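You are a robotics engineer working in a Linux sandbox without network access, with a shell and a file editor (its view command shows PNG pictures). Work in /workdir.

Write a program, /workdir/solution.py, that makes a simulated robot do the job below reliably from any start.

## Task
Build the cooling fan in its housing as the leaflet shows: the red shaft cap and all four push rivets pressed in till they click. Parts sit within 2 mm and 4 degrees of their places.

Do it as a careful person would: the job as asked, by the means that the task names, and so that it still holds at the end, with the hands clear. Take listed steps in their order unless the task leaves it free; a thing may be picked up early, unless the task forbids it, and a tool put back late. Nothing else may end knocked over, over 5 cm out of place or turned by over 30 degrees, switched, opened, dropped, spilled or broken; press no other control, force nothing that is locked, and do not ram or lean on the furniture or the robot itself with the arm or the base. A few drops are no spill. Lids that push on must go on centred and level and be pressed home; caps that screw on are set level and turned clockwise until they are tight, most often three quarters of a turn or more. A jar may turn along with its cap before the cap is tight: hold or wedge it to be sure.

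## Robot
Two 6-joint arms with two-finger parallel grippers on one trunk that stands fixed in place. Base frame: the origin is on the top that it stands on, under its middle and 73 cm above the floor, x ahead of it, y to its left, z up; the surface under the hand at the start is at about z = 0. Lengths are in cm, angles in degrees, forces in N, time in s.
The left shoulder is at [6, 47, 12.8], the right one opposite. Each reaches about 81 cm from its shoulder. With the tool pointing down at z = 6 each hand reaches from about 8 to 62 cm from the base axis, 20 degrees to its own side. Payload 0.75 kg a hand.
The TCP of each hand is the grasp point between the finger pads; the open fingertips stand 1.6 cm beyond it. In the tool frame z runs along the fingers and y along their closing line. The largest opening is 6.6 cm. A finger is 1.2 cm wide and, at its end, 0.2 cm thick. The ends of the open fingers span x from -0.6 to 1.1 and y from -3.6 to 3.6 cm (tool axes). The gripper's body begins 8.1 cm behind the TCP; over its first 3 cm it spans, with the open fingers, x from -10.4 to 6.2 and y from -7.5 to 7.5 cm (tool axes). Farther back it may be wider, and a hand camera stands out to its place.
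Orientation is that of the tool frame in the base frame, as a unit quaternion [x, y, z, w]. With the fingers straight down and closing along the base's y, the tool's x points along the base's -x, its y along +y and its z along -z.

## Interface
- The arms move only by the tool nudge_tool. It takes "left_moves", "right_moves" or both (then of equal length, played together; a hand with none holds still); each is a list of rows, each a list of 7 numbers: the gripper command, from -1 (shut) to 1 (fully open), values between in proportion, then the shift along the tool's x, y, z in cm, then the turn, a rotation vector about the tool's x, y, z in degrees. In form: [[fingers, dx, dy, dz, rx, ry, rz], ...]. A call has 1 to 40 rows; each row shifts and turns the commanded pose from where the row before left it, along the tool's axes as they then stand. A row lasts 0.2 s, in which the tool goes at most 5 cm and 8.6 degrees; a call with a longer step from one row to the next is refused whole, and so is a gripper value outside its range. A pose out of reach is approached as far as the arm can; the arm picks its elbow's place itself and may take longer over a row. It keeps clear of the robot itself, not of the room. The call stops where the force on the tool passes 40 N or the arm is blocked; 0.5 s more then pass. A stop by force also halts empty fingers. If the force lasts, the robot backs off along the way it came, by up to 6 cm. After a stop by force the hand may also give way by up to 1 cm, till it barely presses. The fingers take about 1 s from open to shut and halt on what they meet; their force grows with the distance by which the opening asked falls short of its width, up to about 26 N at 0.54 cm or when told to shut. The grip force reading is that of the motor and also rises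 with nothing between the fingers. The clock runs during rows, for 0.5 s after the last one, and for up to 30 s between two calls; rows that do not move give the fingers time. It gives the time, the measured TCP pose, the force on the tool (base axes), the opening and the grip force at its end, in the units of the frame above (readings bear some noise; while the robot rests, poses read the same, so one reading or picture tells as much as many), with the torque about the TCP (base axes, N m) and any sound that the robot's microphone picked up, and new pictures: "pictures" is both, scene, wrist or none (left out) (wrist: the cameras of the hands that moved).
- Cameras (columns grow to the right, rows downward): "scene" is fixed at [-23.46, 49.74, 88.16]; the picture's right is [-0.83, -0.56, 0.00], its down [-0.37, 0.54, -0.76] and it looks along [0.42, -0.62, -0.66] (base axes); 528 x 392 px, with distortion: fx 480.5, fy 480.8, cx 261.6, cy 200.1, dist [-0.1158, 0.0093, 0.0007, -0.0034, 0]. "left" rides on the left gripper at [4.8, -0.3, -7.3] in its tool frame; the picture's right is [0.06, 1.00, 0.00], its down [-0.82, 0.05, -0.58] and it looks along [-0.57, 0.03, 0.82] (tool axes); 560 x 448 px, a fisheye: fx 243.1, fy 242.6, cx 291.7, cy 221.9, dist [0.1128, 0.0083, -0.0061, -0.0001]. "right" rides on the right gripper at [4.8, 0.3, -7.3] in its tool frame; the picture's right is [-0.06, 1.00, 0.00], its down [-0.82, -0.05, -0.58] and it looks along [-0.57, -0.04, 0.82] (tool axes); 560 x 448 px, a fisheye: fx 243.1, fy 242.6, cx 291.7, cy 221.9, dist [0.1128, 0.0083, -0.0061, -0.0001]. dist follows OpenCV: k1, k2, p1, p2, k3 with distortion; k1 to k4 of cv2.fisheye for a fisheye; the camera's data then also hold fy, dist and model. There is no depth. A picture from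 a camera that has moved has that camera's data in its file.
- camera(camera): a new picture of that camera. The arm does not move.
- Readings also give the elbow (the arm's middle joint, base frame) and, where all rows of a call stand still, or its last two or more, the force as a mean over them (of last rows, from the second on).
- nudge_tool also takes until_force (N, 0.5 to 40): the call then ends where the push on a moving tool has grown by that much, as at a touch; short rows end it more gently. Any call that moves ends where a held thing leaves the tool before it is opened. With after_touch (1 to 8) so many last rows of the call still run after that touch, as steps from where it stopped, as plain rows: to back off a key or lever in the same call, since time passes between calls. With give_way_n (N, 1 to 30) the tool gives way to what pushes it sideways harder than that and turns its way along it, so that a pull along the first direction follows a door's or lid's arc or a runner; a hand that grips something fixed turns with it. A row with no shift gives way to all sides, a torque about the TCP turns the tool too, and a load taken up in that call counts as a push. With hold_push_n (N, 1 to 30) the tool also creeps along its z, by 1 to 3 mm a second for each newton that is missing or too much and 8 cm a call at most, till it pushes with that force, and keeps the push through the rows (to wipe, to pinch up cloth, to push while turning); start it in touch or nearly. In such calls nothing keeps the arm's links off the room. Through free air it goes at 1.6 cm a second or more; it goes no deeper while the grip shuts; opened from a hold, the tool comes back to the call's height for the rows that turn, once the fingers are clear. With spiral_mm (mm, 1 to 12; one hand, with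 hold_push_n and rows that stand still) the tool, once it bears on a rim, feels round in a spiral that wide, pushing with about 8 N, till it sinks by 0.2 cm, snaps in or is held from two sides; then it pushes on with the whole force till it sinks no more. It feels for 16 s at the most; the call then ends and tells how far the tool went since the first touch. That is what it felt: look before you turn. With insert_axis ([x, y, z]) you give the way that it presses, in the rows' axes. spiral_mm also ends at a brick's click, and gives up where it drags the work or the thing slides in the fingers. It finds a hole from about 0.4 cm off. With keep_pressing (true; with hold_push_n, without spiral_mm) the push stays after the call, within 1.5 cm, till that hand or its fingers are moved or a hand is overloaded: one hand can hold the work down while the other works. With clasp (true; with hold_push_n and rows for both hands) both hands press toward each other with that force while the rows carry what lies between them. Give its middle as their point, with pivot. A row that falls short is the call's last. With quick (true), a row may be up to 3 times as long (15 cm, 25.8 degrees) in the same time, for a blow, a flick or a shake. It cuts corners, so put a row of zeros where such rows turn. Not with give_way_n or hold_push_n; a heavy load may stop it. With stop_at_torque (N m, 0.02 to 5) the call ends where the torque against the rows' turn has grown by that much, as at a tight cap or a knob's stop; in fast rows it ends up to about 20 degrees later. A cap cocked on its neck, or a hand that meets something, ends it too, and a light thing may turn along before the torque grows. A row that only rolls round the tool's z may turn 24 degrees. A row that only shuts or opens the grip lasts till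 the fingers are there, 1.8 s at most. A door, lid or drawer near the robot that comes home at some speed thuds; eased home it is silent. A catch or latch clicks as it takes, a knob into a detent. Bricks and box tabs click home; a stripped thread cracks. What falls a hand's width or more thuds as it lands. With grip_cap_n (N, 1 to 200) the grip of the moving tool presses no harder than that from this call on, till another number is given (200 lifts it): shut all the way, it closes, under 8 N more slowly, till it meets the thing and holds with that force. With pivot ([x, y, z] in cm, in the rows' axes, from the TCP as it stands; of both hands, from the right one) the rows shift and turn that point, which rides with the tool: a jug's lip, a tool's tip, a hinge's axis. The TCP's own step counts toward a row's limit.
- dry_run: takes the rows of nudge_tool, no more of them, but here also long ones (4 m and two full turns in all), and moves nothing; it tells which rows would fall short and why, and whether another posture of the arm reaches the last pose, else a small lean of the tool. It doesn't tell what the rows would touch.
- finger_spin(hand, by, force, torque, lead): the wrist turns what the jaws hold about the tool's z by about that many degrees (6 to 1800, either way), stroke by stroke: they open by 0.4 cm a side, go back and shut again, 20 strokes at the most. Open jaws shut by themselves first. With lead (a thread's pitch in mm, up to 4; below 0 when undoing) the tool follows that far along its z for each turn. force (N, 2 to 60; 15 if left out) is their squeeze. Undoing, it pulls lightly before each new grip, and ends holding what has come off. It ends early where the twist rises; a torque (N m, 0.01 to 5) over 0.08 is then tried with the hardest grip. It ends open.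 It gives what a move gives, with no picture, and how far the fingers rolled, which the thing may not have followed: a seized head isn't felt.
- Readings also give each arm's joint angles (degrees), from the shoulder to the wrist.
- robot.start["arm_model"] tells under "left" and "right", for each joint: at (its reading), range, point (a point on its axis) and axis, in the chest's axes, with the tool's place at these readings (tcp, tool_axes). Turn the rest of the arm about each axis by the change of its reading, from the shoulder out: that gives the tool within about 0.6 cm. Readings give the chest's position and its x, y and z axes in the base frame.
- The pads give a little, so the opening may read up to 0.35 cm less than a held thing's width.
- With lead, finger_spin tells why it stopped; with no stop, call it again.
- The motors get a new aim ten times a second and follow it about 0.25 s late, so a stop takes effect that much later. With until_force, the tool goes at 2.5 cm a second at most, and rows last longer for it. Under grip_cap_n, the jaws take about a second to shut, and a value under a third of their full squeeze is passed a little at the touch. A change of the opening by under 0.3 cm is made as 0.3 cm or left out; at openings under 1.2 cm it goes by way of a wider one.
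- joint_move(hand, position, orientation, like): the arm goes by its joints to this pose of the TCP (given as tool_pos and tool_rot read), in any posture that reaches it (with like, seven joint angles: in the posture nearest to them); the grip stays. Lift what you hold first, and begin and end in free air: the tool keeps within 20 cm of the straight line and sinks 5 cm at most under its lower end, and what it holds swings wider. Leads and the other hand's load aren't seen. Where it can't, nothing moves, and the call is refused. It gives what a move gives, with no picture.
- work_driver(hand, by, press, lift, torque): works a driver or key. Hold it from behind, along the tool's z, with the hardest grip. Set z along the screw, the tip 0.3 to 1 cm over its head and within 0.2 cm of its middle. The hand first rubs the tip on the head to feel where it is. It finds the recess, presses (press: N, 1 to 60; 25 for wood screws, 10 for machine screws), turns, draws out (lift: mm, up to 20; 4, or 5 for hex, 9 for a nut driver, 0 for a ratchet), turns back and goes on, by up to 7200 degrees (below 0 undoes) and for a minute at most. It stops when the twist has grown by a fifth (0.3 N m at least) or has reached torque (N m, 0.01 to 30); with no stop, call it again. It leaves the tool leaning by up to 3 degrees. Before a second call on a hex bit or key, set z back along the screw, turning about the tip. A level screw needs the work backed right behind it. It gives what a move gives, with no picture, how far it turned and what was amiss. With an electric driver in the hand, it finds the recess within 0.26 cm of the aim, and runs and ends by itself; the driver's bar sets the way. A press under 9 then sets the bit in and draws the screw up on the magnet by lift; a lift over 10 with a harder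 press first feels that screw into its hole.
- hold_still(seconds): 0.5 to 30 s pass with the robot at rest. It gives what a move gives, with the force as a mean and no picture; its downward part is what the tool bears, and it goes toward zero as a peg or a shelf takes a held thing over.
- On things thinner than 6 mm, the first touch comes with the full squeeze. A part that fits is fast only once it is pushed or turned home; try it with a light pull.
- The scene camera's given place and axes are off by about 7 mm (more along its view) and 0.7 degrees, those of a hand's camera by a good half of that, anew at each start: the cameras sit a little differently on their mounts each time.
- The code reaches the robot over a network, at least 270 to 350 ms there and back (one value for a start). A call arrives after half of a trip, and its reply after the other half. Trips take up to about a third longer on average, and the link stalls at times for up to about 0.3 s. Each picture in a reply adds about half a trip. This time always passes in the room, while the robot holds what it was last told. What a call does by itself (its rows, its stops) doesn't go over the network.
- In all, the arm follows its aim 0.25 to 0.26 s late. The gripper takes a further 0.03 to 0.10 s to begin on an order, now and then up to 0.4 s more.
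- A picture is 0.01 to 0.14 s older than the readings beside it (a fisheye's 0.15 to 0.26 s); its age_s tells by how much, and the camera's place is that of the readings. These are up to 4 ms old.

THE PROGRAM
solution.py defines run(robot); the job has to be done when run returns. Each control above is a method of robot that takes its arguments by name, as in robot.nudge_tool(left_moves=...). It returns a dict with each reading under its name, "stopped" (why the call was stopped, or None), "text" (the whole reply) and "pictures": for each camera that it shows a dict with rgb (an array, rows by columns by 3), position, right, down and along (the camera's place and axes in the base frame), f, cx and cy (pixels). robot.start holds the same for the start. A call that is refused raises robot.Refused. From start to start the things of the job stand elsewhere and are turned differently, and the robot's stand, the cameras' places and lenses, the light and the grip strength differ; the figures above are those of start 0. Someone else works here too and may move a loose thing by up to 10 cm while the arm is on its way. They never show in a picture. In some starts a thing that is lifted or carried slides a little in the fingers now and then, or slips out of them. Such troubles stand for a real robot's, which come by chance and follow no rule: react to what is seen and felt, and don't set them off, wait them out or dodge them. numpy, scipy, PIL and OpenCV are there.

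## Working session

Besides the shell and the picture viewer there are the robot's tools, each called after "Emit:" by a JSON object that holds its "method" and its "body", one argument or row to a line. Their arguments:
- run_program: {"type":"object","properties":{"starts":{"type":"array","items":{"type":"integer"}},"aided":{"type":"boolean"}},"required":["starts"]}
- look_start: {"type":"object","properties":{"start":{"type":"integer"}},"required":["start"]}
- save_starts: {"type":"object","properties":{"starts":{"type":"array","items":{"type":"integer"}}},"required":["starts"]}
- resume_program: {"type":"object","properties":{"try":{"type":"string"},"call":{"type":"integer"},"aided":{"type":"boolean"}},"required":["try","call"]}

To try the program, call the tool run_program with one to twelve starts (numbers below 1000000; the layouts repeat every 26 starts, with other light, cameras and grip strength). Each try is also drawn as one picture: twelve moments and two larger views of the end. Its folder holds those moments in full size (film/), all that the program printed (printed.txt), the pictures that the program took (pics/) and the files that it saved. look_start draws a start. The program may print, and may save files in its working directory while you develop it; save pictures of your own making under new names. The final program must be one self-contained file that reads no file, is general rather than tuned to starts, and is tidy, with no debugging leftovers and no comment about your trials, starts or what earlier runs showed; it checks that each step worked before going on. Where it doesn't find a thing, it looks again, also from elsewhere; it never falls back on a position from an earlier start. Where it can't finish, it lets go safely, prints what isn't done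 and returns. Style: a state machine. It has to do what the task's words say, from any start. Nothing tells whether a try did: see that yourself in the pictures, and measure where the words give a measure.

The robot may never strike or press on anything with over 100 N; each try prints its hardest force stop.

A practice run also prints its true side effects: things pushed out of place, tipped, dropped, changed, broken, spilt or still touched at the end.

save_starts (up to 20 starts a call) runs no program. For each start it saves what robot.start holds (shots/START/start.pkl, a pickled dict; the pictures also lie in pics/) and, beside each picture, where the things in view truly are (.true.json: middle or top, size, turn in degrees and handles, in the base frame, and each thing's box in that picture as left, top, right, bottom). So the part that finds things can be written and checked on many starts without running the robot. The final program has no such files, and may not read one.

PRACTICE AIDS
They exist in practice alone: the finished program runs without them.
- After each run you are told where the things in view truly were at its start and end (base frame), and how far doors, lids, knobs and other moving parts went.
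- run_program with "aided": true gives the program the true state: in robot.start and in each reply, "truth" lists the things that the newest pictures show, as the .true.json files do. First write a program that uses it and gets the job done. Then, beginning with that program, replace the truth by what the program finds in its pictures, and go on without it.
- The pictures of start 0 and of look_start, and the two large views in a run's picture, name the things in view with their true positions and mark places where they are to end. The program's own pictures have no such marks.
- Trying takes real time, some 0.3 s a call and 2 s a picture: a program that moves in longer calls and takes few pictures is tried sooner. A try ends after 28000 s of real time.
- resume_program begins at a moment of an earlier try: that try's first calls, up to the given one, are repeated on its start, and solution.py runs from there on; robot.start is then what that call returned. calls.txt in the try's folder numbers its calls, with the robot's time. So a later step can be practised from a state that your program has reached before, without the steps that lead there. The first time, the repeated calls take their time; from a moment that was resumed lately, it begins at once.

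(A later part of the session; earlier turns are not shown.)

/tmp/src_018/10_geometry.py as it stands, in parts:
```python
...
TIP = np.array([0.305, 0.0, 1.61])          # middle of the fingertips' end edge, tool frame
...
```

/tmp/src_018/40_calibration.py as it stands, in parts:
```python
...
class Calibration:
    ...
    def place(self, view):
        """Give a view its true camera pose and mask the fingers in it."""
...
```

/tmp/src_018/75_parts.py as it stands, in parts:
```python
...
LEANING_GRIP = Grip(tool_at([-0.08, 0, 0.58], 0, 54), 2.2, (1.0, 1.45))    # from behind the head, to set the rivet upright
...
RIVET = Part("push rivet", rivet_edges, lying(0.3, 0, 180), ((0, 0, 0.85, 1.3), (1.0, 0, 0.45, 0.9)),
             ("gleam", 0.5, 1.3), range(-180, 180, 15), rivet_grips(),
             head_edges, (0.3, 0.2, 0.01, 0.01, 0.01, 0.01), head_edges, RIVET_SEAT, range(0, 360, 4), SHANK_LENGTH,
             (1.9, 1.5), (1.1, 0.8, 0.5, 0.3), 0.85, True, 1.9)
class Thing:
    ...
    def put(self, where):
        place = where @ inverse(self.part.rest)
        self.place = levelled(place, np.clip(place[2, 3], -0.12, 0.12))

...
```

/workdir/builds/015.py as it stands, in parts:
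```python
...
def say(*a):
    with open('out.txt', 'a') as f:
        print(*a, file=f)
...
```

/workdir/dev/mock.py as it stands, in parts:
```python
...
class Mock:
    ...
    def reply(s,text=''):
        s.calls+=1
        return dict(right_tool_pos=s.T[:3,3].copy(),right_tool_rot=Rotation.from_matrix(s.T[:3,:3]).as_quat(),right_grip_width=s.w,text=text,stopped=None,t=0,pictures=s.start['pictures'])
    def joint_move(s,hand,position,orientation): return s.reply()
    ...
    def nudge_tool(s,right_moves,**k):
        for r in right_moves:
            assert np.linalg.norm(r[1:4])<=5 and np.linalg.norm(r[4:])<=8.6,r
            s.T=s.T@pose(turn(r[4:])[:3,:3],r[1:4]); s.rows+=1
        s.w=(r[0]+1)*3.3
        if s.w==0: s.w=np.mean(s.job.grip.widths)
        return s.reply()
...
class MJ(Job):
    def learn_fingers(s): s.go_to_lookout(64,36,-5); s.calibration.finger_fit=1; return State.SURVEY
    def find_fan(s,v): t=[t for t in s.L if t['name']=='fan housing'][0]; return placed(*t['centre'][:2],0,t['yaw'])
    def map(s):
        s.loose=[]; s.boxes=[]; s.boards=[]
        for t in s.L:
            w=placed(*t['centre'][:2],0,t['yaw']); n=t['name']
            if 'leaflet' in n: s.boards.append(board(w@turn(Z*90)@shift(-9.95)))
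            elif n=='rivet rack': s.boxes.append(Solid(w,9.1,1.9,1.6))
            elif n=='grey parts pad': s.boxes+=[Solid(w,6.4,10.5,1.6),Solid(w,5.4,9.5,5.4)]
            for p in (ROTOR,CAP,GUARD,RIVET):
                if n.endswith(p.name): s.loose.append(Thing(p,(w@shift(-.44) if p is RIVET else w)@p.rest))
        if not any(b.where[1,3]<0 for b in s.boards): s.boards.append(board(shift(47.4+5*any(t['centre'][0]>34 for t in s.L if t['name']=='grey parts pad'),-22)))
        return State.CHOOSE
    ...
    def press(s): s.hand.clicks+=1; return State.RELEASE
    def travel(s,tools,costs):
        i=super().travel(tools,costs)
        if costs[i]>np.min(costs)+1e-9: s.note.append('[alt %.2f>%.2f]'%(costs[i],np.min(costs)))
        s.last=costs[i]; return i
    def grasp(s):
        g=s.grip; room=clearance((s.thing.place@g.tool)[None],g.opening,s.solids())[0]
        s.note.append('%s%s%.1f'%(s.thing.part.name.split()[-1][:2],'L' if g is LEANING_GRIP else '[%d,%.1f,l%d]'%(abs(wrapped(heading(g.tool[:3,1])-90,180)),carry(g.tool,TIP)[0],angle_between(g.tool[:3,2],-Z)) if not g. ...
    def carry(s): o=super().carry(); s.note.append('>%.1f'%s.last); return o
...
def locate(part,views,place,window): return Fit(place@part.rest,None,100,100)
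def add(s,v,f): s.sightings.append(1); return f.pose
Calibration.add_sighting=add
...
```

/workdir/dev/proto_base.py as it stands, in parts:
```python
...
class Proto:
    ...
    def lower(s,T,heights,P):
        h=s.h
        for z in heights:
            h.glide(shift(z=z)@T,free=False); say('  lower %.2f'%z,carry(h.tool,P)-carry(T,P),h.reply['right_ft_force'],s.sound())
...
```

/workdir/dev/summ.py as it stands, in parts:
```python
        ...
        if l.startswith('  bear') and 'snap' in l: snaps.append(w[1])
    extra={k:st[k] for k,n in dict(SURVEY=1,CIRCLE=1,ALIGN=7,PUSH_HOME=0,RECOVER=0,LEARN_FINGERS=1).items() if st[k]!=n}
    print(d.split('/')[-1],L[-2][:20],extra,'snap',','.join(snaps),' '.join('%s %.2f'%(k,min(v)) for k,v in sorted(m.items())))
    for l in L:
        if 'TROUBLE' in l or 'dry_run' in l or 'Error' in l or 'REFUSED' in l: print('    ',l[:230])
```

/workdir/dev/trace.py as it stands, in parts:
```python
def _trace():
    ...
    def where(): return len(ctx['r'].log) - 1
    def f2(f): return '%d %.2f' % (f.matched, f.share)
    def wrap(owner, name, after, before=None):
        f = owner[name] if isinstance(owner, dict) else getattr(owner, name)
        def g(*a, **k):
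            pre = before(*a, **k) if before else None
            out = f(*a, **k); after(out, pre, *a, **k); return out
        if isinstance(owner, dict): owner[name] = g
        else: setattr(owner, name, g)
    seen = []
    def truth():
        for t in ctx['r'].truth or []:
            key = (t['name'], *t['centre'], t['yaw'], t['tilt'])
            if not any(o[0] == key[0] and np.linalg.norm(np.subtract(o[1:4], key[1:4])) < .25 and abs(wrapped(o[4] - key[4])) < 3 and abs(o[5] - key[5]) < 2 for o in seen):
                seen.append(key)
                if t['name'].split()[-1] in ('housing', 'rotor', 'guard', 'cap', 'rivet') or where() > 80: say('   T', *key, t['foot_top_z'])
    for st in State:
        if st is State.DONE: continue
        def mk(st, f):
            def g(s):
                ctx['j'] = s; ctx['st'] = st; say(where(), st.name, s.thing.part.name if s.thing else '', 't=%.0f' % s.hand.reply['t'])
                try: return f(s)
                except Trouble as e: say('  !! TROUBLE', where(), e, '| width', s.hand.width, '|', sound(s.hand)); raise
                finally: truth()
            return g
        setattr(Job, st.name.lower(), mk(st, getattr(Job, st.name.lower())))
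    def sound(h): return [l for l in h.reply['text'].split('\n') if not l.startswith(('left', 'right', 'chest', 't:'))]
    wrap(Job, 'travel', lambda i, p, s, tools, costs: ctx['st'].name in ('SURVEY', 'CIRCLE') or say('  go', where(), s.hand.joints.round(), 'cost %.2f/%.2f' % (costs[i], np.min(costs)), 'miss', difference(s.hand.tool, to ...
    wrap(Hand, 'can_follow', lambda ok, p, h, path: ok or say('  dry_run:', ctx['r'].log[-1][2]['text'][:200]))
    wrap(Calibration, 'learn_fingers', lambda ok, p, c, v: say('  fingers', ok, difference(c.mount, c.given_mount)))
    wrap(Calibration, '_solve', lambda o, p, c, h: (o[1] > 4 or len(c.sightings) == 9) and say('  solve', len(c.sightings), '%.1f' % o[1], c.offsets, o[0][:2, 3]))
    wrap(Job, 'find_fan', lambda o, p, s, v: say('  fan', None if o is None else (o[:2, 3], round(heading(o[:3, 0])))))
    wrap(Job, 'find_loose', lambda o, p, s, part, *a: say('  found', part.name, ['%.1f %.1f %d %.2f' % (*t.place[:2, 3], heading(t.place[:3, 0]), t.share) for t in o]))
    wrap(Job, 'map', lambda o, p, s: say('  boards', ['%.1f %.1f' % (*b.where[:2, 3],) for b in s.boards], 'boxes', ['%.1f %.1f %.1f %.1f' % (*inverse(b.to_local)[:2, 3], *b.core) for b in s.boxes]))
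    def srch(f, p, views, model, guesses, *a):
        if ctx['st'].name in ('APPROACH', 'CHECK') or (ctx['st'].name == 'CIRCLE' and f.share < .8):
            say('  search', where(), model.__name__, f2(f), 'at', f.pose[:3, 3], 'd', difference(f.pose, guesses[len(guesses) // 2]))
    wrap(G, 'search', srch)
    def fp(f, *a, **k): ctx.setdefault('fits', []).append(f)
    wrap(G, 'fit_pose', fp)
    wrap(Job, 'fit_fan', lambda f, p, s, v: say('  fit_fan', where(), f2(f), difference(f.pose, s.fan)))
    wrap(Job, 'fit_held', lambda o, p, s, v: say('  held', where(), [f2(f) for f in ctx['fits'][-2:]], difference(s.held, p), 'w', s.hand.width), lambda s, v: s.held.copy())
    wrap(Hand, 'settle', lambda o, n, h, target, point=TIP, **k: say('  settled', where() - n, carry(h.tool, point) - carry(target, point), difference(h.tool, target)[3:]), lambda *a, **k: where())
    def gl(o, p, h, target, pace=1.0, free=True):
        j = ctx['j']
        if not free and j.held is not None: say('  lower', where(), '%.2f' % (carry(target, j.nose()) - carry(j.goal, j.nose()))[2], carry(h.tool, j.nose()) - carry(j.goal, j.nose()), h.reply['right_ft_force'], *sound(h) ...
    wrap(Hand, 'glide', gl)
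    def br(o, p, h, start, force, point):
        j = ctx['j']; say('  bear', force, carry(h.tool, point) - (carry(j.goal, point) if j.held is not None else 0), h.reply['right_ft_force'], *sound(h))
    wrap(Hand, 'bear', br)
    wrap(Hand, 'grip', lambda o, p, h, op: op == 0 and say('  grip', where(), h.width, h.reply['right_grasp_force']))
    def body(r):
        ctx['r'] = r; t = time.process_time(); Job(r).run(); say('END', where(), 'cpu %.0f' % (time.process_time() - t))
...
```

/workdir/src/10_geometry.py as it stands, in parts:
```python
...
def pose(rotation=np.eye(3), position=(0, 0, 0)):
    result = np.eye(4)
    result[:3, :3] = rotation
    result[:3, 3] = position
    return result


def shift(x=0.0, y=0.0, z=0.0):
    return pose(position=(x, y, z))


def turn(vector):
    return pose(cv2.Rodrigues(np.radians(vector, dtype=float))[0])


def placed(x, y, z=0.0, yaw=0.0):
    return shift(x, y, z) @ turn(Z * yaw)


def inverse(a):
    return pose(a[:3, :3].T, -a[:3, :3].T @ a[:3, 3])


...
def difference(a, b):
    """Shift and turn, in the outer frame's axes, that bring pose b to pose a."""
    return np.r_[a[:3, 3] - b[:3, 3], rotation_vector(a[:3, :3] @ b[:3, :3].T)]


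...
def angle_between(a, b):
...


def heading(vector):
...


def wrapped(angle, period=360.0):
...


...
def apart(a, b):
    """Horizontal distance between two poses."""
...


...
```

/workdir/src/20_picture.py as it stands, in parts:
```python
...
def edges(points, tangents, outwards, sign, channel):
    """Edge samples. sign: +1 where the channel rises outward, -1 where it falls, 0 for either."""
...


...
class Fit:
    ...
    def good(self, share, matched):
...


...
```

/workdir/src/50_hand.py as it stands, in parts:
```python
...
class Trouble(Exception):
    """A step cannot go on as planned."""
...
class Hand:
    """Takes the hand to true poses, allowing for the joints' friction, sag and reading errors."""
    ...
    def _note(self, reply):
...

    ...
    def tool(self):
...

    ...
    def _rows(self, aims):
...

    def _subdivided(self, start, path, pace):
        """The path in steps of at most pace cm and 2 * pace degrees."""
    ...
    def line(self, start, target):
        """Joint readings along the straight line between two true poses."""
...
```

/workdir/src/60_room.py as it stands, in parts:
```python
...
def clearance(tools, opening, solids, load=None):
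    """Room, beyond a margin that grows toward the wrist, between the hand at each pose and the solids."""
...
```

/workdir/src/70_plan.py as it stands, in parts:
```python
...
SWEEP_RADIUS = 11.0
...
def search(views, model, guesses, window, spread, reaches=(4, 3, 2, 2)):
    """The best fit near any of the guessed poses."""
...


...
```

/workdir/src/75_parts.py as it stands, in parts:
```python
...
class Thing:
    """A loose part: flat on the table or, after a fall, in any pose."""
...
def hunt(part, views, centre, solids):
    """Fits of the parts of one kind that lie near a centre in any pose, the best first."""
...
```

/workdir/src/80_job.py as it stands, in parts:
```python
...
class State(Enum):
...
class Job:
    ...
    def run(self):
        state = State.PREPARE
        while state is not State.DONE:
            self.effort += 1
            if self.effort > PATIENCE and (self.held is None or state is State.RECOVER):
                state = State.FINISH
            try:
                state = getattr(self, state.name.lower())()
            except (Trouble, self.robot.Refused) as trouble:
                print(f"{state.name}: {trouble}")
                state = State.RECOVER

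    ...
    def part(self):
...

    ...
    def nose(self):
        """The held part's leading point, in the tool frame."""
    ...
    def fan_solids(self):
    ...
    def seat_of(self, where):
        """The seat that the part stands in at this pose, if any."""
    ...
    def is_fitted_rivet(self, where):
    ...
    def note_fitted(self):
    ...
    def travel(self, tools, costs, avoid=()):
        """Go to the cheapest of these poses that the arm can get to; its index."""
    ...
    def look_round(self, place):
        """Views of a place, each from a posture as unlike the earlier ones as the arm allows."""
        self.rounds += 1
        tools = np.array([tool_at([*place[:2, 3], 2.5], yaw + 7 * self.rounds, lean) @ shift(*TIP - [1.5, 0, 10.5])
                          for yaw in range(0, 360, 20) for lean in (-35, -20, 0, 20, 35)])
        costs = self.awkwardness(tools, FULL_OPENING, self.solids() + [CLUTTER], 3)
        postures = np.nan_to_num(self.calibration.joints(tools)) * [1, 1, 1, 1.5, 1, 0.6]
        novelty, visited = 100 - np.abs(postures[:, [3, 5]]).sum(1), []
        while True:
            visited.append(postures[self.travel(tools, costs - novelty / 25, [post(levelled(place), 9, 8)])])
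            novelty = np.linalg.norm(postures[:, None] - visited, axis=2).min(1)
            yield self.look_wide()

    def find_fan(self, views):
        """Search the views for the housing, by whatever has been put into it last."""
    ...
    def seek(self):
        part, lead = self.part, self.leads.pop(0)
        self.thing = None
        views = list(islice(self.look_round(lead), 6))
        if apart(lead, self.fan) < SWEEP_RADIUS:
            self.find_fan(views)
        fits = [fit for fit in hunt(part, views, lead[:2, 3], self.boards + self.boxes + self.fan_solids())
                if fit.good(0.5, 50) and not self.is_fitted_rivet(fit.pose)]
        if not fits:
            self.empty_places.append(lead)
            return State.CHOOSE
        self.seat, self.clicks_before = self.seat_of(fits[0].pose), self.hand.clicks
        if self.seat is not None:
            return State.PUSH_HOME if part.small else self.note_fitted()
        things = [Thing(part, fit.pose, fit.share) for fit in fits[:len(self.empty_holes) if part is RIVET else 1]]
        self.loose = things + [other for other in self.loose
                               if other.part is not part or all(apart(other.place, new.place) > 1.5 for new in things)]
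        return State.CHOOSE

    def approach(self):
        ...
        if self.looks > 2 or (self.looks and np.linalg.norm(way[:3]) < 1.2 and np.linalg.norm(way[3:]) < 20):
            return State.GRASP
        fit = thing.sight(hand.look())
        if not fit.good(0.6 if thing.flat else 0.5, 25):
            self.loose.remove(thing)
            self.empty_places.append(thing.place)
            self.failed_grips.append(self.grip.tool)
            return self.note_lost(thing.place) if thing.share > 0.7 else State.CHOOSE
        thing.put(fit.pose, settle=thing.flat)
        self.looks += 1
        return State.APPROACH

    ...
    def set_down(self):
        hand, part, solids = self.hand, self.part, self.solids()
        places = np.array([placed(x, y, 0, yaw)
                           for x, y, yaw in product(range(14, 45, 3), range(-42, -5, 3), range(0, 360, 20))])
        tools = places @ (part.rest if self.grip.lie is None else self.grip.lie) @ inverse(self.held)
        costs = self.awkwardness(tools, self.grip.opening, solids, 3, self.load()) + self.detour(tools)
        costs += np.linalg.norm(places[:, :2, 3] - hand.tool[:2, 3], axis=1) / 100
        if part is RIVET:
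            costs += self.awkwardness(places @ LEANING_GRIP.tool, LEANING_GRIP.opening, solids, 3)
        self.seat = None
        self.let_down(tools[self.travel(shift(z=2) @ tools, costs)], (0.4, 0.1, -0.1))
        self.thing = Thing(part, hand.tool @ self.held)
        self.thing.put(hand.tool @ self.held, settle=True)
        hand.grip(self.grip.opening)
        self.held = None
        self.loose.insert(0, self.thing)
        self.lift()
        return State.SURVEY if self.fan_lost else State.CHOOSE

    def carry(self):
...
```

```bash
cd /workdir; python - <<'E'
def sub(fn, a, b, n=1):
    s=open(fn).read(); assert s.count(a)>=1,(fn,a); open(fn,'w').write(s.replace(a,b,n))
f='src/80_job.py'
sub(f,'        while True:\n            visited','        while np.isfinite(costs).any():\n            visited')
sub(f,'''        if apart(lead, self.fan) < SWEEP_RADIUS:
            self.find_fan(views)
        fits = [fit for fit in hunt(part, views, lead[:2, 3], self.boards + self.boxes + self.fan_solids())
                if fit.good(0.5, 50) and not self.is_fitted_rivet(fit.pose)]
        if not fits:
            self.empty_places.append(lead)
            return State.CHOOSE
        self.seat, self.clicks_before = self.seat_of(fits[0].pose), self.hand.clicks
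        if self.seat is not None:
            return State.PUSH_HOME if part.small else self.note_fitted()
        things = [Thing(part, fit.pose, fit.share) for fit in fits[:len(self.empty_holes) if part is RIVET else 1]]
''','''        if views and apart(lead, self.fan) < SWEEP_RADIUS:
            self.find_fan(views)
        fits = hunt(part, views, lead[:2, 3], self.boards + self.boxes + self.fan_solids()) if views else []
        things = [Thing(part, fit.pose, fit.share) for fit in fits
                  if fit.good(0.5, 50) and not self.is_fitted_rivet(fit.pose)][:STEPS[len(self.fitted):].count(part)]
        if not things:
            self.empty_places.append(lead)
            return State.CHOOSE
        for thing in things:
            self.thing, self.seat, self.clicks_before = thing, self.seat_of(thing.pose), self.hand.clicks
            if self.seat is not None:
                return State.PUSH_HOME if part.small else self.note_fitted()
''')
sub(f,'except (Trouble, self.robot.Refused) as trouble:\n                print(f"{state','except (Trouble, self.robot.Refused, ValueError) as trouble:\n                print(f"{state')
sub(f,'''        self.thing = Thing(part, hand.tool @ self.held)
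        self.thing.put(hand.tool @ self.held, settle=True)
''','''        self.thing.put(hand.tool @ self.held, settle=True)
''')
sub(f,'''        thing.put(fit.pose, settle=thing.flat)
''','''        thing.put(fit.pose, settle=thing.flat)
        thing.share = max(thing.share, fit.share)
''')
s=open('dev/trace.py').read()
a=s.index('    seen = []'); b=s.index('    def sound(h)')
s=s[:a]+'''    seen = []
    def truth():
        for t in ctx['r'].truth or []:
            key = (t['name'], *t['centre'], t['yaw'], t['tilt'])
            if t['name'] == 'fan housing': ctx['fan'] = placed(*t['centre'][:2], 0, t['yaw'])
            if not any(o[0] == key[0] and np.linalg.norm(np.subtract(o[1:4], key[1:4])) < .25 and abs(wrapped(o[4] - key[4])) < 3 and abs(o[5] - key[5]) < 2 for o in seen):
                seen.append(key)
                if t['name'].split()[-1] in ('housing', 'rotor', 'guard', 'cap', 'rivet') or where() > 80: say('   T', *key, t['foot_top_z'])
    def to_cal():
        j = ctx['j']; d = wrapped(heading(j.fan[:3, 0]) - heading(ctx['fan'][:3, 0]), 90)
        return shift(*j.fan[:3, 3]) @ turn(Z * d) @ shift(*-ctx['fan'][:3, 3])
    for st in State:
        if st is State.DONE: continue
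        def mk(st, f):
            def g(s):
                ctx['j'] = s; ctx['st'] = st; say(where(), st.name, s.part.name if s.part else '', 't=%.0f' % s.hand.reply['t'])
                if 'inject' in G: inject(s, st)
                try: return f(s)
                except Trouble as e: say('  !! TROUBLE', where(), str(e)[:70], '| width', s.hand.width, '|', [l[:40] for l in sound(s.hand)]); raise
                except ValueError: say('  !! TROUBLE Error', traceback.format_exc()); raise
                finally: truth()
            return g
        setattr(Job, st.name.lower(), mk(st, getattr(Job, st.name.lower())))
    def hunted(fits, t0, part, views, centre, solids):
        j = ctx['j']; say('  hunt', where(), 'lead', centre - j.fan[:2, 3], 'sweep', G.get('SC', [])[:7], 'cpu %.0f' % (time.process_time() - t0))
        for f in fits[:4]:
            if f.share > .4: say('    fit', f2(f), carry(f.pose, Z * part.middle) - j.fan[:3, 3], 'tilt %.0f' % angle_between(f.pose[:3, 2], Z), 'fitted' * j.is_fitted_rivet(f.pose))
        true = {}
        for _, _, o in ctx['r'].log[-22:]:
            for t in o.get('truth') or []:
                if t['name'].endswith(part.name) and 'fan' in ctx: true[tuple(t['centre'])] = (carry(to_cal(), t['centre']) - j.fan[:3, 3], t['tilt'])
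        say('    true', *['%s %d' % t for t in true.values() if np.linalg.norm(t[0][:2] + j.fan[:2, 3] - centre) < 16 or part is not RIVET])
        n = len([f for f in os.listdir('.') if f.startswith('hunt')])
        pickle.dump(dict(part=part.name, calls=where(), centre=centre, fan=j.fan, true=list(true.values()), solids=[vars(s) for s in solids], cal=(j.calibration.given_mount, j.calibration.mount, j.calibration.offsets), n=len(views)), open('hunt%02d.pkl' % n, 'wb'))
    wrap(G, 'hunt', hunted, lambda *a: time.process_time())
'''+s[b:]
s=s.replace("('SURVEY', 'CIRCLE')","('SURVEY', 'CALIBRATE', 'REVISIT', 'SEEK')").replace("lambda i, p, s, tools, costs:","lambda i, p, s, tools, costs, *a:").replace("== 'CIRCLE'","== 'CALIBRATE'")
s=s.replace("say('  fan', None if o is None else (o[:2, 3], round(heading(o[:3, 0]))))","say('  fan', o, o and (s.fan[:2, 3], round(heading(s.fan[:3, 0]))))")
s=s.replace("j.nose()","j.nose").replace("['%.1f %.1f %d %.2f' % (*t.place[:2, 3], heading(t.place[:3, 0]), t.share)","['%.1f %.1f %d/%d %.2f' % (*t.place[:2, 3], heading(t.place[:3, 0]), t.tilt, t.share)")
s=s.replace("if ctx['st'].name in ('APPROACH', 'CHECK') or","if ctx['st'].name in ('CHECK',) or")
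s=s.replace("    def fp(f","    wrap(Thing, 'sight', lambda f, p, t, v: say('  search', where(), t.part.edges.__name__, f2(f), 'at', f.pose[:3, 3], 'tilt %.0f' % angle_between(f.pose[:3, 2], Z), 'd', difference(f.pose, t.pose)[:3], 'flat' * int(t.flat)))\n    def fp(f")
s=s.replace("        if not free and j.held is not None: say(","        if ctx['st'].name == 'GRASP' and j.held is None and abs(h.support) > 4: say('  down', where(), carry(h.tool, TIP) - carry(target, TIP), h.reply['right_ft_force'])\n        if not free and j.held is not None: say(")
open('dev/trace.py','w').write(s)
s=open('dev/summ.py').read()
s=s.replace("dict(SURVEY=1,CIRCLE=1,","dict(SURVEY=1,CALIBRATE=1,SEEK=0,").replace("if 'TROUBLE' in l or","if 'injected' not in l and 'TROUBLE' in l or").replace("print(d.split('/')[-1],L[-2][:20],","print(d.split('/')[-1],L[-2][:20],open(d+'/printed.txt').read().strip().split('\\n')[-1][:50],")
open('dev/summ.py','w').write(s)
E
cat > dev/faults.py <<'E'


_F = dict(armed=None, done={}, rng=None)
def inject(j, st):
    if _F['rng'] is None: _F['rng'] = np.random.default_rng(int(abs(sum(j.robot.start['right_tool_pos']) * 1000)) + FAULT_SEED)
    rng, key = _F['rng'], len(j.fitted); _F['armed'] = None
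    if j.held is None or _F['done'].get(key, 0) >= FAULTS[min(key, 6)]: return
    if rng.random() < dict(CARRY=.6, ALIGN=.8, SET_DOWN=.15, INSERT=1).get(st.name, 0):
        _F['armed'] = (key, rng.uniform(.3, 1) if st.name != 'INSERT' else 1.0, j)
_send0 = Hand._send
def _send1(h, aims, pictures="none", **o):
    if _F['armed'] is None or len(aims) < 2 or pictures != 'none': return _send0(h, aims, pictures, **o)
    key, f, j = _F['armed']; _F['armed'] = None; _F['done'][key] = _F['done'].get(key, 0) + 1
    aims = h._subdivided(h.aim, aims, 3.6); k = max(int(f * len(aims)), 1); aims = aims[:min(k + 1, 38)]
    rows = h._rows([*aims, aims[-1], aims[-1]])
    for r in rows[max(len(aims) - 2, 0):]: r[0] = min(2 * (h.width + 1.6) / 6.6 - 1, 1)
    h._note(h.robot.nudge_tool(right_moves=rows, pictures='none')); h.aim = aims[-1]
    h.opening = h.width; _send0(h, h.line(h.tool, shift(z=1.0) @ h.tool)); h.opening = 0
    raise Trouble('injected drop')
Hand._send = _send1
FAULT_SEED, FAULTS = 0, (1, 2, 1, 1, 1, 1, 0)
E
python build.py recorder faults trace; python - <<'E'
import re
s=open('/workdir/dev/mock.py').read()
s=s.replace("s.fan=placed","s.fan=placed")
s=s.replace("    def find_fan(s,v): t=[t for t in s.L if t['name']=='fan housing'][0]; return placed(*t['centre'][:2],0,t['yaw'])","    def find_fan(s,v): t=[t for t in s.L if t['name']=='fan housing'][0]; s.fan=placed(*t['centre'][:2],0,t['yaw']); return True")
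s=s.replace("shift(-.44)","shift(-.59)").replace("t=0,pictures","t=0,right_ft_force=[0,0,0],pictures").replace("def travel(s,tools,costs):","def travel(s,tools,costs,*a):").replace("super().travel(tools,costs)","super().travel(tools,costs,*a)")
s=s.replace("clearance((s.thing.place@g.tool)[None]","clearance(g.tool[None]").replace("'L' if g is LEANING_GRIP else '[%d,%.1f,l%d]'%(abs(wrapped(heading(g.tool[:3,1])-90,180)),carry(g.tool,TIP)[0],","'L' if g.widths==LEANING_GRIP.widths else '[%d,%.1f,l%d]'%(abs(wrapped(heading((inverse(s.thing.place)@g.tool)[:3,1])-90,180)),carry(inverse(s.thing.place)@g.tool,TIP)[0],")
s=s.replace("def add(s,v,f)","Job.sees_seated=lambda s,v:True\ndef add(s,v,f)")
open('/workdir/dev/mock.py','w').write(s)
E
cd dev; (python mock.py 0 1 6 &  python mock.py 14 22 11; wait) 2>&1 | cut -c1-330
```

```text
2048 lines
The fan is built.
0 321 1520 4s ro:0.0 >0.1 ca:0.8 >0.2 gu:0.0 >-0.7 ri[15,0.0,l0]0.1 riL0.0 >0.4 ri[15,-0.0,l7]0.4 riL0.0 >0.7 ri[0,-0.1,l10]0.2 riL0.0 >0.4 ri[15,-0.0,l0]0.0 riL0.0 >0.6
The fan is built.
14 319 1519 4s ro:0.3 >0.4 ca:0.3 >0.5 gu:0.5 >-0.3 ri[15,0.5,l7]1.5 riL0.0 >0.8 ri[0,0.0,l0]0.1 riL0.0 >0.5 ri[15,-0.0,l0]0.0 riL0.0 >0.4 ri[15,-0.0,l0]0.0 riL0.0 >0.3
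The fan is built.
1 321 1521 4s ro:0.0 >0.1 ca:0.7 >0.2 gu:0.0 >-0.8 ri[0,-0.0,l0]0.0 riL0.0 >1.1 ri[31,-0.0,l12]1.6 riL0.0 >0.4 ri[15,-0.0,l0]0.2 riL0.0 >0.3 ri[45,0.0,l7]3.9(0.16) riL0.0 >0.3
The fan is built.
22 317 1458 4s ro:0.2 >0.2 ca:0.2 >0.6 gu:0.2 >-0.2 ri[15,-0.0,l0]0.1 riL0.0 >0.4 ri[13,0.4,l12]1.6(0.45) riL0.0 >0.4 ri[15,0.0,l0]0.0 riL0.0 >0.5 ri[17,0.1,l21]1.0 riL0.0 >0.4
The fan is built.
11 298 1350 3s ro:0.1 >0.3 ca:2.1 >0.3 gu:0.5 >-0.5 ri[15,0.0,l0]0.2 riL0.0 >0.8 ri[15,0.1,l20]0.7 riL0.0 >0.4 riL0.0 >0.6 ri[15,0.0,l0]0.0 riL0.0 >0.4
The fan is built.
6 360 1806 4s ro:0.0 >0.1 ca:0.0 >0.1 gu:0.0 >-0.7 ri[15,0.1,l10]0.2 riL0.0 >1.0 ri[15,0.0,l0]0.0 riL0.0 >0.4 ri[90,0.6,l20]1.8 riL0.0 >0.4 ri[15,0.1,l10]0.2 riL0.0 >0.4
```

Emit:
{"method": "run_program", "body": {
  "starts": [0,2,3,5,9,13],
  "aided": true
}}

```text
start 0: the program ran to its end; ended at 2240 s after 779 calls; force stops 0; side effects: none; picture: runs/019_start0/film.png
truly, at the start (base frame, cm): fan housing middle [29.7, -3.3, 2.1], turned 82.0 degrees; fan rotor middle [37.2, -20.0, 1.2], turned -90.0 degrees; finger guard middle [31.7, -41.8, 1.4], turned -52.0 degrees; shaft cap middle [10.5, -9.7, 0.6], turned 146.0 degrees; push rivet middle [24.3, -21.1, 0.7], turned -47.0 degrees; push rivet middle [19.6, 4.3, 0.7], turned -92.0 degrees; push rivet middle [39.9, -8.2, 0.7], turned -178.0 degrees; push rivet middle [14.9, -23.2, 0.7], turned -159.0 degrees; pink parts pad middle [30.0, 55.5, 0.6], turned -90.0 degrees; power board leaflet middle [57.4, 35.0, 13.3], turned -90.0 degrees; control card middle [36.5, 17.9, 3.2], turned 180.0 degrees; cartridge fuse middle [28.5, 17.8, 1.7], turned -90.0 degrees; cartridge fuse middle [22.5, 17.8, 1.7],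 turned -90.0 degrees; grey parts pad middle [30.0, 14.5, 1.1], turned -90.0 degrees; finned rectifier middle [37.0, 11.3, 3.0], turned 0.0 degrees; cooling fan leaflet middle [56.9, -22.8, 13.3], turned -91.0 degrees
truly, at the end (base frame, cm): fan housing middle [29.7, -3.3, 2.1], turned 82.0 degrees; fan rotor middle [29.7, -3.3, 2.2], turned -49.0 degrees; finger guard middle [31.7, -41.8, 1.4], turned -52.0 degrees; shaft cap middle [21.8, -6.8, 0.8], turned -40.0 degrees; push rivet middle [24.3, -21.1, 0.7], turned -47.0 degrees; push rivet middle [19.6, 4.3, 0.7], turned -92.0 degrees; push rivet middle [39.9, -8.2, 0.7], turned -178.0 degrees; push rivet middle [14.9, -23.2, 0.7], turned -159.0 degrees; pink parts pad middle [30.0, 55.5, 0.6], turned -90.0 degrees; power board leaflet middle [57.4, 35.0, 13.3], turned -90.0 degrees; cooling fan leaflet middle [56.9, -22.8, 13.3], turned -91.0 degrees; control card middle [36.5, 17.9, 3.2], turned 180.0 degrees; cartridge fuse middle [28.5, 17.8, 1.7], turned -90.0 degrees; cartridge fuse middle [22.5, 17.8, 1.7], turned -90.0 degrees; grey parts pad middle [30.0, 14.5, 1.1], turned -90.0 degrees; finned rectifier middle [37.0, 11.3, 3.0], turned 0.0 degrees
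CARRY: injected drop
CARRY: injected drop
APPROACH: there is no room to take the shaft cap
APPROACH: there is no room to take the shaft cap
APPROACH: there is no room to take the shaft cap
APPROACH: there is no room to take the shaft cap
APPROACH: there is no room to take the shaft cap
APPROACH: there is no room to take the shaft cap
APPROACH: there is no room to take the shaft cap
APPROACH: there is no room to take the shaft cap
APPROACH: there is no room to take the shaft cap
APPROACH: there is no room to take the shaft cap
APPROACH: there is no room to take the shaft cap
APPROACH: there is no room to take the shaft cap
APPROACH: there is no room to take the shaft cap
APPROACH: there is no room to take the shaft cap
APPROACH: there is no room to take the shaft cap
APPROACH: there is no room to take the shaft cap
APPROACH: there is no room to take the shaft cap
APPROACH: there is no room to take the shaft cap
APPROACH: there is no room to take the shaft cap
APPROACH: there is no room to take the shaft cap
APPROACH: there is no room to take the shaft cap
APPROACH: there is no room to take the shaft cap
APPROACH: there is no room to take the shaft cap
APPROACH: there is no room to take the shaft cap
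APPROACH: there is no room to take the shaft cap
APPROACH: there is no room to take the shaft cap
Not fitted: shaft cap, finger guard, 4 of the 4 push rivets.

start 2: the program ran to its end; ended at 2579 s after 924 calls; force stops 0; side effects: none; picture: runs/019_start2/film.png
truly, at the start (base frame, cm): fan housing middle [36.1, -6.6, 2.1], turned -102.0 degrees; fan rotor middle [33.9, -21.7, 1.2], turned -90.0 degrees; finger guard middle [26.7, -39.0, 1.4], turned -42.0 degrees; shaft cap middle [11.5, -7.0, 0.6], turned 160.0 degrees; push rivet middle [23.2, -7.2, 0.7], turned 146.0 degrees; push rivet middle [21.8, -24.4, 0.7], turned 152.0 degrees; push rivet middle [41.8, -34.2, 0.7], turned 91.0 degrees; push rivet middle [38.9, 3.7, 0.7], turned 87.0 degrees; power board leaflet middle [57.4, 35.0, 13.3], turned -90.0 degrees; pink parts pad middle [30.0, 55.5, 0.6], turned -90.0 degrees; control card middle [36.5, 17.9, 3.2], turned 180.0 degrees; cooling fan leaflet middle [57.3, -23.9, 13.3], turned -90.0 degrees; cartridge fuse middle [28.5, 17.8, 1.7], turned -90.0 degrees; cartridge fuse middle [22.5, 17.8, 1.7], turned -90.0 degrees; grey parts pad middle [30.0, 14.5, 1.1], turned -90.0 degrees; finned rectifier middle [37.0, 11.3, 3.0], turned 0.0 degrees
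truly, at the end (base frame, cm): fan housing middle [36.2, -6.5, 2.1], turned -102.0 degrees; fan rotor middle [36.2, -6.5, 2.2], turned -82.0 degrees; finger guard middle [26.7, -39.0, 1.4], turned -42.0 degrees; shaft cap middle [33.4, -10.5, 2.1], turned -4.0 degrees; push rivet middle [23.2, -7.2, 0.7], turned 146.0 degrees; push rivet middle [21.8, -24.4, 0.7], turned 152.0 degrees; push rivet middle [41.8, -34.2, 0.7], turned 91.0 degrees; push rivet middle [38.9, 3.7, 0.7], turned 87.0 degrees; cooling fan leaflet middle [57.3, -23.9, 13.3], turned -90.0 degrees; power board leaflet middle [57.4, 35.0, 13.3], turned -90.0 degrees; pink parts pad middle [30.0, 55.5, 0.6], turned -90.0 degrees; control card middle [36.5, 17.9, 3.2], turned 180.0 degrees; cartridge fuse middle [28.5, 17.8, 1.7], turned -90.0 degrees; cartridge fuse middle [22.5, 17.8, 1.7], turned -90.0 degrees; grey parts pad middle [30.0, 14.5, 1.1], turned -90.0 degrees; finned rectifier middle [37.0, 11.3, 3.0], turned 0.0 degrees
CARRY: injected drop
CARRY: injected drop
ALIGN: injected drop
APPROACH: there is no room to take the shaft cap
APPROACH: there is no room to take the shaft cap
APPROACH: there is no room to take the shaft cap
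APPROACH: there is no room to take the shaft cap
APPROACH: there is no room to take the shaft cap
APPROACH: there is no room to take the shaft cap
APPROACH: there is no room to take the shaft cap
APPROACH: there is no room to take the shaft cap
APPROACH: there is no room to take the shaft cap
APPROACH: there is no room to take the shaft cap
APPROACH: there is no room to take the shaft cap
APPROACH: there is no room to take the shaft cap
APPROACH: there is no room to take the shaft cap
APPROACH: there is no room to take the shaft cap
Not fitted: shaft cap, finger guard, 4 of the 4 push rivets.

start 3: the program ran to its end; ended at 2242 s after 1061 calls; force stops 0; side effects: none; picture: runs/019_start3/film.png
truly, at the start (base frame, cm): fan housing middle [32.7, -8.9, 2.1], turned 110.0 degrees; fan rotor middle [32.2, -24.9, 1.2], turned -104.0 degrees; finger guard middle [27.6, -41.6, 1.4], turned 1.0 degrees; shaft cap middle [37.4, -34.1, 0.6], turned -60.0 degrees; push rivet middle [13.3, 1.9, 0.7], turned -45.0 degrees; push rivet middle [11.6, -8.5, 0.7], turned 150.0 degrees; push rivet middle [43.4, -21.9, 0.7], turned -37.0 degrees; push rivet middle [11.8, -24.2, 0.7], turned -96.0 degrees; pink parts pad middle [30.0, 50.5, 0.6], turned -90.0 degrees; power board leaflet middle [57.4, 30.0, 13.3], turned -90.0 degrees; cooling fan leaflet middle [57.1, -26.6, 13.3], turned -91.0 degrees; rivet rack middle [19.0, -14.0, 0.8], turned -90.0 degrees; control card middle [36.5, 12.9, 3.2], turned 180.0 degrees; contact tip rack middle [21.0, 75.5, 0.6], turned -90.0 degrees
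truly, at the end (base frame, cm): fan housing middle [38.8, -7.0, 2.1], turned 106.0 degrees; fan rotor middle [38.8, -7.0, 2.2], turned -113.0 degrees; finger guard middle [38.5, -8.2, 5.1], turned 95.0 degrees; push rivet middle [43.8, -4.6, 3.6], turned -34.0 degrees; push rivet middle [11.6, -8.5, 0.7], turned 150.0 degrees; push rivet middle [46.0, -5.4, 0.7], turned 98.0 degrees; cooling fan leaflet middle [58.7, -26.9, 13.3], turned -94.0 degrees; pink parts pad middle [30.0, 50.5, 0.6], turned -90.0 degrees; power board leaflet middle [57.4, 30.0, 13.3], turned -90.0 degrees; control card middle [36.5, 12.9, 3.2], turned 180.0 degrees; rivet rack middle [19.0, -14.0, 0.8], turned -90.0 degrees; contact tip rack middle [21.0, 75.5, 0.6], turned -90.0 degrees
CARRY: injected drop
CARRY: injected drop
CARRY: injected drop
APPROACH: there is no room to take the shaft cap
APPROACH: there is no room to take the shaft cap
ALIGN: injected drop
CARRY: injected drop
GRASP: the fingers have missed the push rivet
CHECK: the push rivet is not home
PUSH_HOME: the push rivet does not click
CHECK: the push rivet is not home
CHECK: the push rivet is not home
PUSH_HOME: the push rivet does not click
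CHECK: the push rivet is not home
PUSH_HOME: the push rivet does not click
CHECK: the push rivet is not home
Not fitted: 4 of the 4 push rivets.

start 5: the program ran to its end; ended at 1380 s after 865 calls; force stops 0; side effects: none; picture: runs/019_start5/film.png
truly, at the start (base frame, cm): fan housing middle [35.7, -3.2, 2.1], turned -176.0 degrees; fan rotor middle [31.3, -17.9, 1.2], turned -89.0 degrees; finger guard middle [33.1, -41.2, 1.4], turned 16.0 degrees; shaft cap middle [24.1, 2.9, 0.6], turned -31.0 degrees; push rivet middle [12.3, -6.2, 0.7], turned -5.0 degrees; push rivet middle [4.7, -13.3, 0.7], turned 150.0 degrees; push rivet middle [15.2, -10.6, 0.7], turned -48.0 degrees; push rivet middle [12.6, -28.8, 0.7], turned -10.0 degrees; pink parts pad middle [30.0, 55.5, 0.6], turned -90.0 degrees; power board leaflet middle [57.4, 35.0, 13.3], turned -90.0 degrees; control card middle [36.5, 17.9, 3.2], turned 180.0 degrees; cartridge fuse middle [28.5, 17.8, 1.7], turned -90.0 degrees; cooling fan leaflet middle [57.4, -22.0, 13.3], turned -90.0 degrees; cartridge fuse middle [22.5, 17.8, 1.7], turned -90.0 degrees; grey parts pad middle [30.0, 14.5, 1.1], turned -90.0 degrees; finned rectifier middle [37.0, 11.3, 3.0], turned 0.0 degrees
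truly, at the end (base frame, cm): 
CARRY: injected drop
ALIGN: injected drop
CARRY: injected drop
Not fitted: shaft cap, finger guard, 4 of the 4 push rivets.

start 9: the program ran to its end; ended at 3307 s after 1310 calls; force stops 0; side effects: none; picture: runs/019_start9/film.png
truly, at the start (base frame, cm): fan housing middle [39.5, -0.3, 2.1], turned 177.0 degrees; fan rotor middle [41.0, -23.1, 1.2], turned -95.0 degrees; finger guard middle [25.6, -32.4, 1.4], turned -176.0 degrees; shaft cap middle [15.4, -9.4, 0.6], turned 129.0 degrees; push rivet middle [37.4, -14.1, 0.7], turned 125.0 degrees; push rivet middle [17.7, -19.9, 0.7], turned 21.0 degrees; push rivet middle [42.6, -12.0, 0.7], turned -81.0 degrees; push rivet middle [31.9, -21.5, 0.7], turned -123.0 degrees; board transformer middle [34.0, 11.2, 2.9], turned 0.0 degrees; terminal block middle [27.0, 11.2, 2.0], turned -90.0 degrees; rivet rack middle [24.0, -9.0, 0.8], turned -90.0 degrees; finned rectifier middle [42.0, 11.3, 3.0], turned 0.0 degrees; grey parts pad middle [35.0, 14.5, 1.1], turned -90.0 degrees; cartridge fuse middle [27.5, 17.8, 1.7], turned -90.0 degrees; cartridge fuse middle [33.5, 17.8, 1.7], turned -90.0 degrees; control card middle [41.5, 17.9, 3.2], turned 180.0 degrees
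truly, at the end (base frame, cm): fan housing middle [41.0, -1.1, 2.1], turned -174.0 degrees; fan rotor middle [41.0, -1.1, 2.2], turned -111.0 degrees; finger guard middle [41.0, -1.0, 4.9], turned -84.0 degrees; shaft cap middle [41.0, -1.1, 4.0], turned 7.0 degrees; push rivet middle [45.7, 4.7, 4.0], turned -123.0 degrees; push rivet middle [35.2, 3.6, 4.0], turned -171.0 degrees; push rivet middle [62.0, 4.1, 0.7], turned -161.0 degrees; push rivet middle [46.8, -5.7, 4.0], turned 150.0 degrees; cooling fan leaflet middle [64.5, -26.7, 13.3], turned -92.0 degrees; pink parts pad middle [35.0, 55.5, 0.6], turned -90.0 degrees; control card middle [41.5, 19.7, 3.2], turned -180.0 degrees; cartridge fuse middle [33.5, 19.5, 1.7], turned -90.0 degrees; power board leaflet middle [62.4, 35.0, 13.3], turned -90.0 degrees; cartridge fuse middle [27.5, 19.5, 1.7], turned -90.0 degrees; grey parts pad middle [35.0, 16.2, 1.1], turned -90.0 degrees; board transformer middle [34.0, 13.0, 2.9], turned 0.0 degrees
ALIGN: injected drop
ALIGN: injected drop
CARRY: injected drop
CARRY: injected drop
CARRY: injected drop
GRASP: stopped in row 7 (right hand): the held thing left the tool; the commanded pose is now the measured one
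APPROACH: there is no room to take the push rivet
GRASP: the fingers have met something beside the push rivet
SET_DOWN: injected drop
APPROACH: there is no room to take the push rivet
APPROACH: there is no room to take the push rivet
APPROACH: there is no room to take the push rivet
APPROACH: there is no room to take the push rivet
APPROACH: there is no room to take the push rivet
SEEK: a move fell short
APPROACH: there is no room to take the push rivet
APPROACH: there is no room to take the push rivet
APPROACH: there is no room to take the push rivet
APPROACH: there is no room to take the push rivet
SEEK: there is no clear way to go
APPROACH: there is no room to take the push rivet
SEEK: there is no clear way to go
APPROACH: there is no room to take the push rivet
GRASP: the fingers have missed the push rivet
APPROACH: there is no room to take the push rivet
GRASP: the fingers have met something beside the push rivet
APPROACH: there is no room to take the push rivet
APPROACH: there is no room to take the push rivet
GRASP: the fingers have missed the push rivet
GRASP: the fingers have missed the push rivet
Not fitted: 1 of the 4 push rivets.

start 13: the program ran to its end; ended at 3940 s after 1624 calls; force stops 0; side effects: none; picture: runs/019_start13/film.png
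truly, at the start (base frame, cm): fan housing middle [42.7, -6.4, 2.1], turned 89.0 degrees; fan rotor middle [41.3, -20.8, 1.2], turned -98.0 degrees; finger guard middle [42.3, -37.0, 1.4], turned 107.0 degrees; shaft cap middle [17.4, -25.0, 0.6], turned 91.0 degrees; push rivet middle [29.3, -12.8, 0.7], turned 101.0 degrees; push rivet middle [30.0, -25.0, 0.7], turned 101.0 degrees; push rivet middle [26.2, 4.0, 0.7], turned 59.0 degrees; push rivet middle [30.9, -2.2, 0.7], turned 90.0 degrees; board transformer middle [34.0, 11.2, 2.9], turned 0.0 degrees; finned rectifier middle [42.0, 11.3, 3.0], turned 0.0 degrees; terminal block middle [27.0, 11.2, 2.0], turned -90.0 degrees; control card middle [41.5, 17.9, 3.2], turned 180.0 degrees; grey parts pad middle [35.0, 14.5, 1.1], turned -90.0 degrees; cartridge fuse middle [33.5, 17.8, 1.7], turned -90.0 degrees; cartridge fuse middle [27.5, 17.8, 1.7], turned -90.0 degrees; rivet rack middle [24.0, -9.0, 0.8], turned -90.0 degrees
truly, at the end (base frame, cm): fan housing middle [42.5, -6.8, 2.1], turned 88.0 degrees; fan rotor middle [42.5, -6.8, 2.2], turned -103.0 degrees; finger guard middle [42.5, -6.8, 4.9], turned 88.0 degrees; shaft cap middle [42.5, -6.8, 4.0], turned -120.0 degrees; push rivet middle [47.6, -12.2, 4.0], turned 98.0 degrees; push rivet middle [49.7, -2.8, 0.7], turned -5.0 degrees; push rivet middle [37.4, -1.4, 4.0], turned 167.0 degrees; push rivet middle [47.9, -1.7, 4.0], turned -129.0 degrees; pink parts pad middle [35.0, 55.5, 0.6], turned -90.0 degrees; control card middle [41.7, 18.6, 3.2], turned -180.0 degrees; cartridge fuse middle [33.7, 18.4, 1.7], turned -90.0 degrees; power board leaflet middle [62.4, 35.0, 13.3], turned -90.0 degrees; cooling fan leaflet middle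 [65.4, -19.9, 13.3], turned -90.0 degrees; cartridge fuse middle [27.7, 18.4, 1.7], turned -90.0 degrees; grey parts pad middle [35.2, 15.1, 1.1], turned -90.0 degrees; board transformer middle [34.3, 11.9, 2.9], turned 2.0 degrees
CARRY: injected drop
CARRY: injected drop
SET_DOWN: stopped in row 26 (right hand): the held thing left the tool; the commanded pose is now the measured one
ALIGN: injected drop
CARRY: injected drop
ALIGN: injected drop
ALIGN: injected drop
APPROACH: there is no room to take the push rivet
APPROACH: there is no room to take the push rivet
APPROACH: there is no room to take the push rivet
APPROACH: there is no room to take the push rivet
APPROACH: there is no room to take the push rivet
APPROACH: there is no room to take the push rivet
APPROACH: there is no room to take the push rivet
APPROACH: there is no room to take the push rivet
APPROACH: there is no room to take the push rivet
APPROACH: there is no room to take the push rivet
APPROACH: there is no room to take the push rivet
SET_DOWN: injected drop
SET_DOWN: stopped in row 18 (right hand): the held thing left the tool; the commanded pose is now the measured one
GRASP: the fingers have met something beside the push rivet
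APPROACH: there is no room to take the push rivet
APPROACH: there is no room to take the push rivet
APPROACH: there is no room to take the push rivet
APPROACH: there is no room to take the push rivet
APPROACH: there is no room to take the push rivet
APPROACH: there is no room to take the push rivet
APPROACH: there is no room to take the push rivet
APPROACH: there is no room to take the push rivet
APPROACH: there is no room to take the push rivet
APPROACH: there is no room to take the push rivet
APPROACH: there is no room to take the push rivet
APPROACH: there is no room to take the push rivet
APPROACH: there is no room to take the push rivet
GRASP: the fingers have met something beside the push rivet
Not fitted: 1 of the 4 push rivets.
```

```bash
cd /workdir; cat > dev/ev.py <<'E'
"""events round troubles: ev.py run [from] [to]"""
import sys,re
lo,hi=int(sys.argv[2]) if len(sys.argv)>2 else 0,int(sys.argv[3]) if len(sys.argv)>3 else 10**6
n=0; pat=sys.argv[4] if len(sys.argv)>4 else 'TROUBLE|hunt|    fit|    true|  grip|APPROACH.*xx|search.*tilt|  down'
for l in open(f'/workdir/runs/{sys.argv[1]}/out.txt'):
    m=re.match(r'(\d+) [A-Z]',l)
    if m: n=int(m.group(1))
    if lo<=n<=hi and re.search(pat,l): print(re.sub(r'\s+',' ',l.replace('[ ','['))[:150])
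E
for s in 0:260 2:250 5:260; do echo "== $s"; python dev/ev.py 019_start${s%:*} 75 ${s#*:} 'TROUBLE|hunt|    fit|    true|search.*tilt'; done
```

```text
== 0:260
 !! TROUBLE 81 injected drop | width 5.68 | [] 
 hunt 106 lead [4.5 -8.36] sweep [0.33, 0.32, 0.24, 0.21, 0.2, 0.2, 0.2] cpu 15 
 fit 871 0.88 [ 6.78 -13.08 2.38] tilt 0 
 true [ 6.86 -13.12 1.2 ] 0 
 search 110 rotor_edges 146 0.88 at [36.31 -16.33 -0.01] tilt 1 d [0.06 -0.05 0.01] flat 
 search 150 cap_edges 44 1.00 at [10.21 -9.58 -0.14] tilt 0 d [0.18 -0.26 -0.09] flat 
 !! TROUBLE 162 injected drop | width 3.12 | [] 
 hunt 185 lead [-2.36 -0.51] sweep [0.68] cpu 2 
 fit 135 0.60 [-8. -3.45 0.74] tilt 90 
 true [-7.91 -3.47 0.8 ] 87 
 hunt 244 lead [-2.37 -0.51] sweep [0.68] cpu 2 
 fit 155 0.71 [-8. -3.45 0.74] tilt 90 
 true [-7.91 -3.47 0.8 ] 87 
 hunt 265 lead [0.02 0.01] sweep [0.43] cpu 2 
 fit 85 0.64 [-7.94 -3.49 0.78] tilt 90 
 true [-7.91 -3.47 0.8 ] 87 
== 2:250
 !! TROUBLE 82 injected drop | width 5.59 | [] 
 hunt 107 lead [-0.28 -0.49] sweep [0.31, 0.25, 0.22, 0.19, 0.19, 0.19, 0.19] cpu 14 
 fit 788 0.78 [0.26 -4.87 6.22] tilt 3 
 true [0.22 -4.8 5.1 ] 3 
 search 111 rotor_edges 129 0.78 at [36.21 -11.16 3.83] tilt 3 d [-0.02 -0.03 0.01] 
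 search 143 cap_edges 45 1.00 at [11.27 -6.7 -0.12] tilt 0 d [-0.33 0.78 -0.92] flat 
 search 146 cap_edges 46 1.00 at [11.34 -6.87 -0.07] tilt 0 d [0.06 -0.18 0.05] flat 
 !! TROUBLE 158 injected drop | width 3.08 | [] 
 hunt 182 lead [-11.65 1.71] sweep [0.76] cpu 2 
 fit 252 0.94 [-16.58 2.01 2.01] tilt 1 
 true [-16.51 1.81 2.1 ] 0 
 search 186 cap_edges 41 0.93 at [19.55 -4.41 1.5 ] tilt 1 d [0.08 -0.02 0.04] 
 !! TROUBLE 200 injected drop | width 3.08 | [] 
 hunt 224 lead [-0.37 -0.4 ] sweep [0.75] cpu 2 
 fit 155 0.53 [-2.8 -3.82 1.95] tilt 95 
 true [-2.78 -4.01 2.1 ] 96 
== 5:260
 !! TROUBLE 80 injected drop | width 5.7 | [] 
 hunt 105 lead [-1.96 -8.49] sweep [0.31, 0.26, 0.23, 0.22, 0.21, 0.2, 0.2] cpu 14 
 fit 842 0.89 [-3.15 -13.62 2.35] tilt 0 
 true [-3.28 -13.53 1.2 ] 0 
 search 109 rotor_edges 147 0.93 at [32.63 -17.43 -0.06] tilt 0 d [0.03 -0.05 -0.01] flat 
 search 141 cap_edges 42 0.95 at [24.37 2.5 -0.21] tilt 0 d [0.04 0.07 -0.12] flat 
 !! TROUBLE 157 injected drop | width 3.08 | [] 
 hunt 181 lead [-0.39 -0.55] sweep [0.69] cpu 2 
 fit 249 0.94 [-0.79 -0.49 4.14] tilt 90 
 true [-0.81 -0.48 4.2 ] 90 
 search 185 cap_edges 44 1.00 at [35.37 -3.99 4.16] tilt 90 d [0.04 0.01 0.02] 
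 search 204 cap_edges 44 0.98 at [29.4 -18.12 -0.07] tilt 0 d [0.3 -0.17 -0.19] flat 
 !! TROUBLE 217 injected drop | width 3.08 | [] 
 hunt 242 lead [-1.57 -3.85] sweep [] cpu 1 
 true [ 0.71 -20.82 0.6 ] 180 
```

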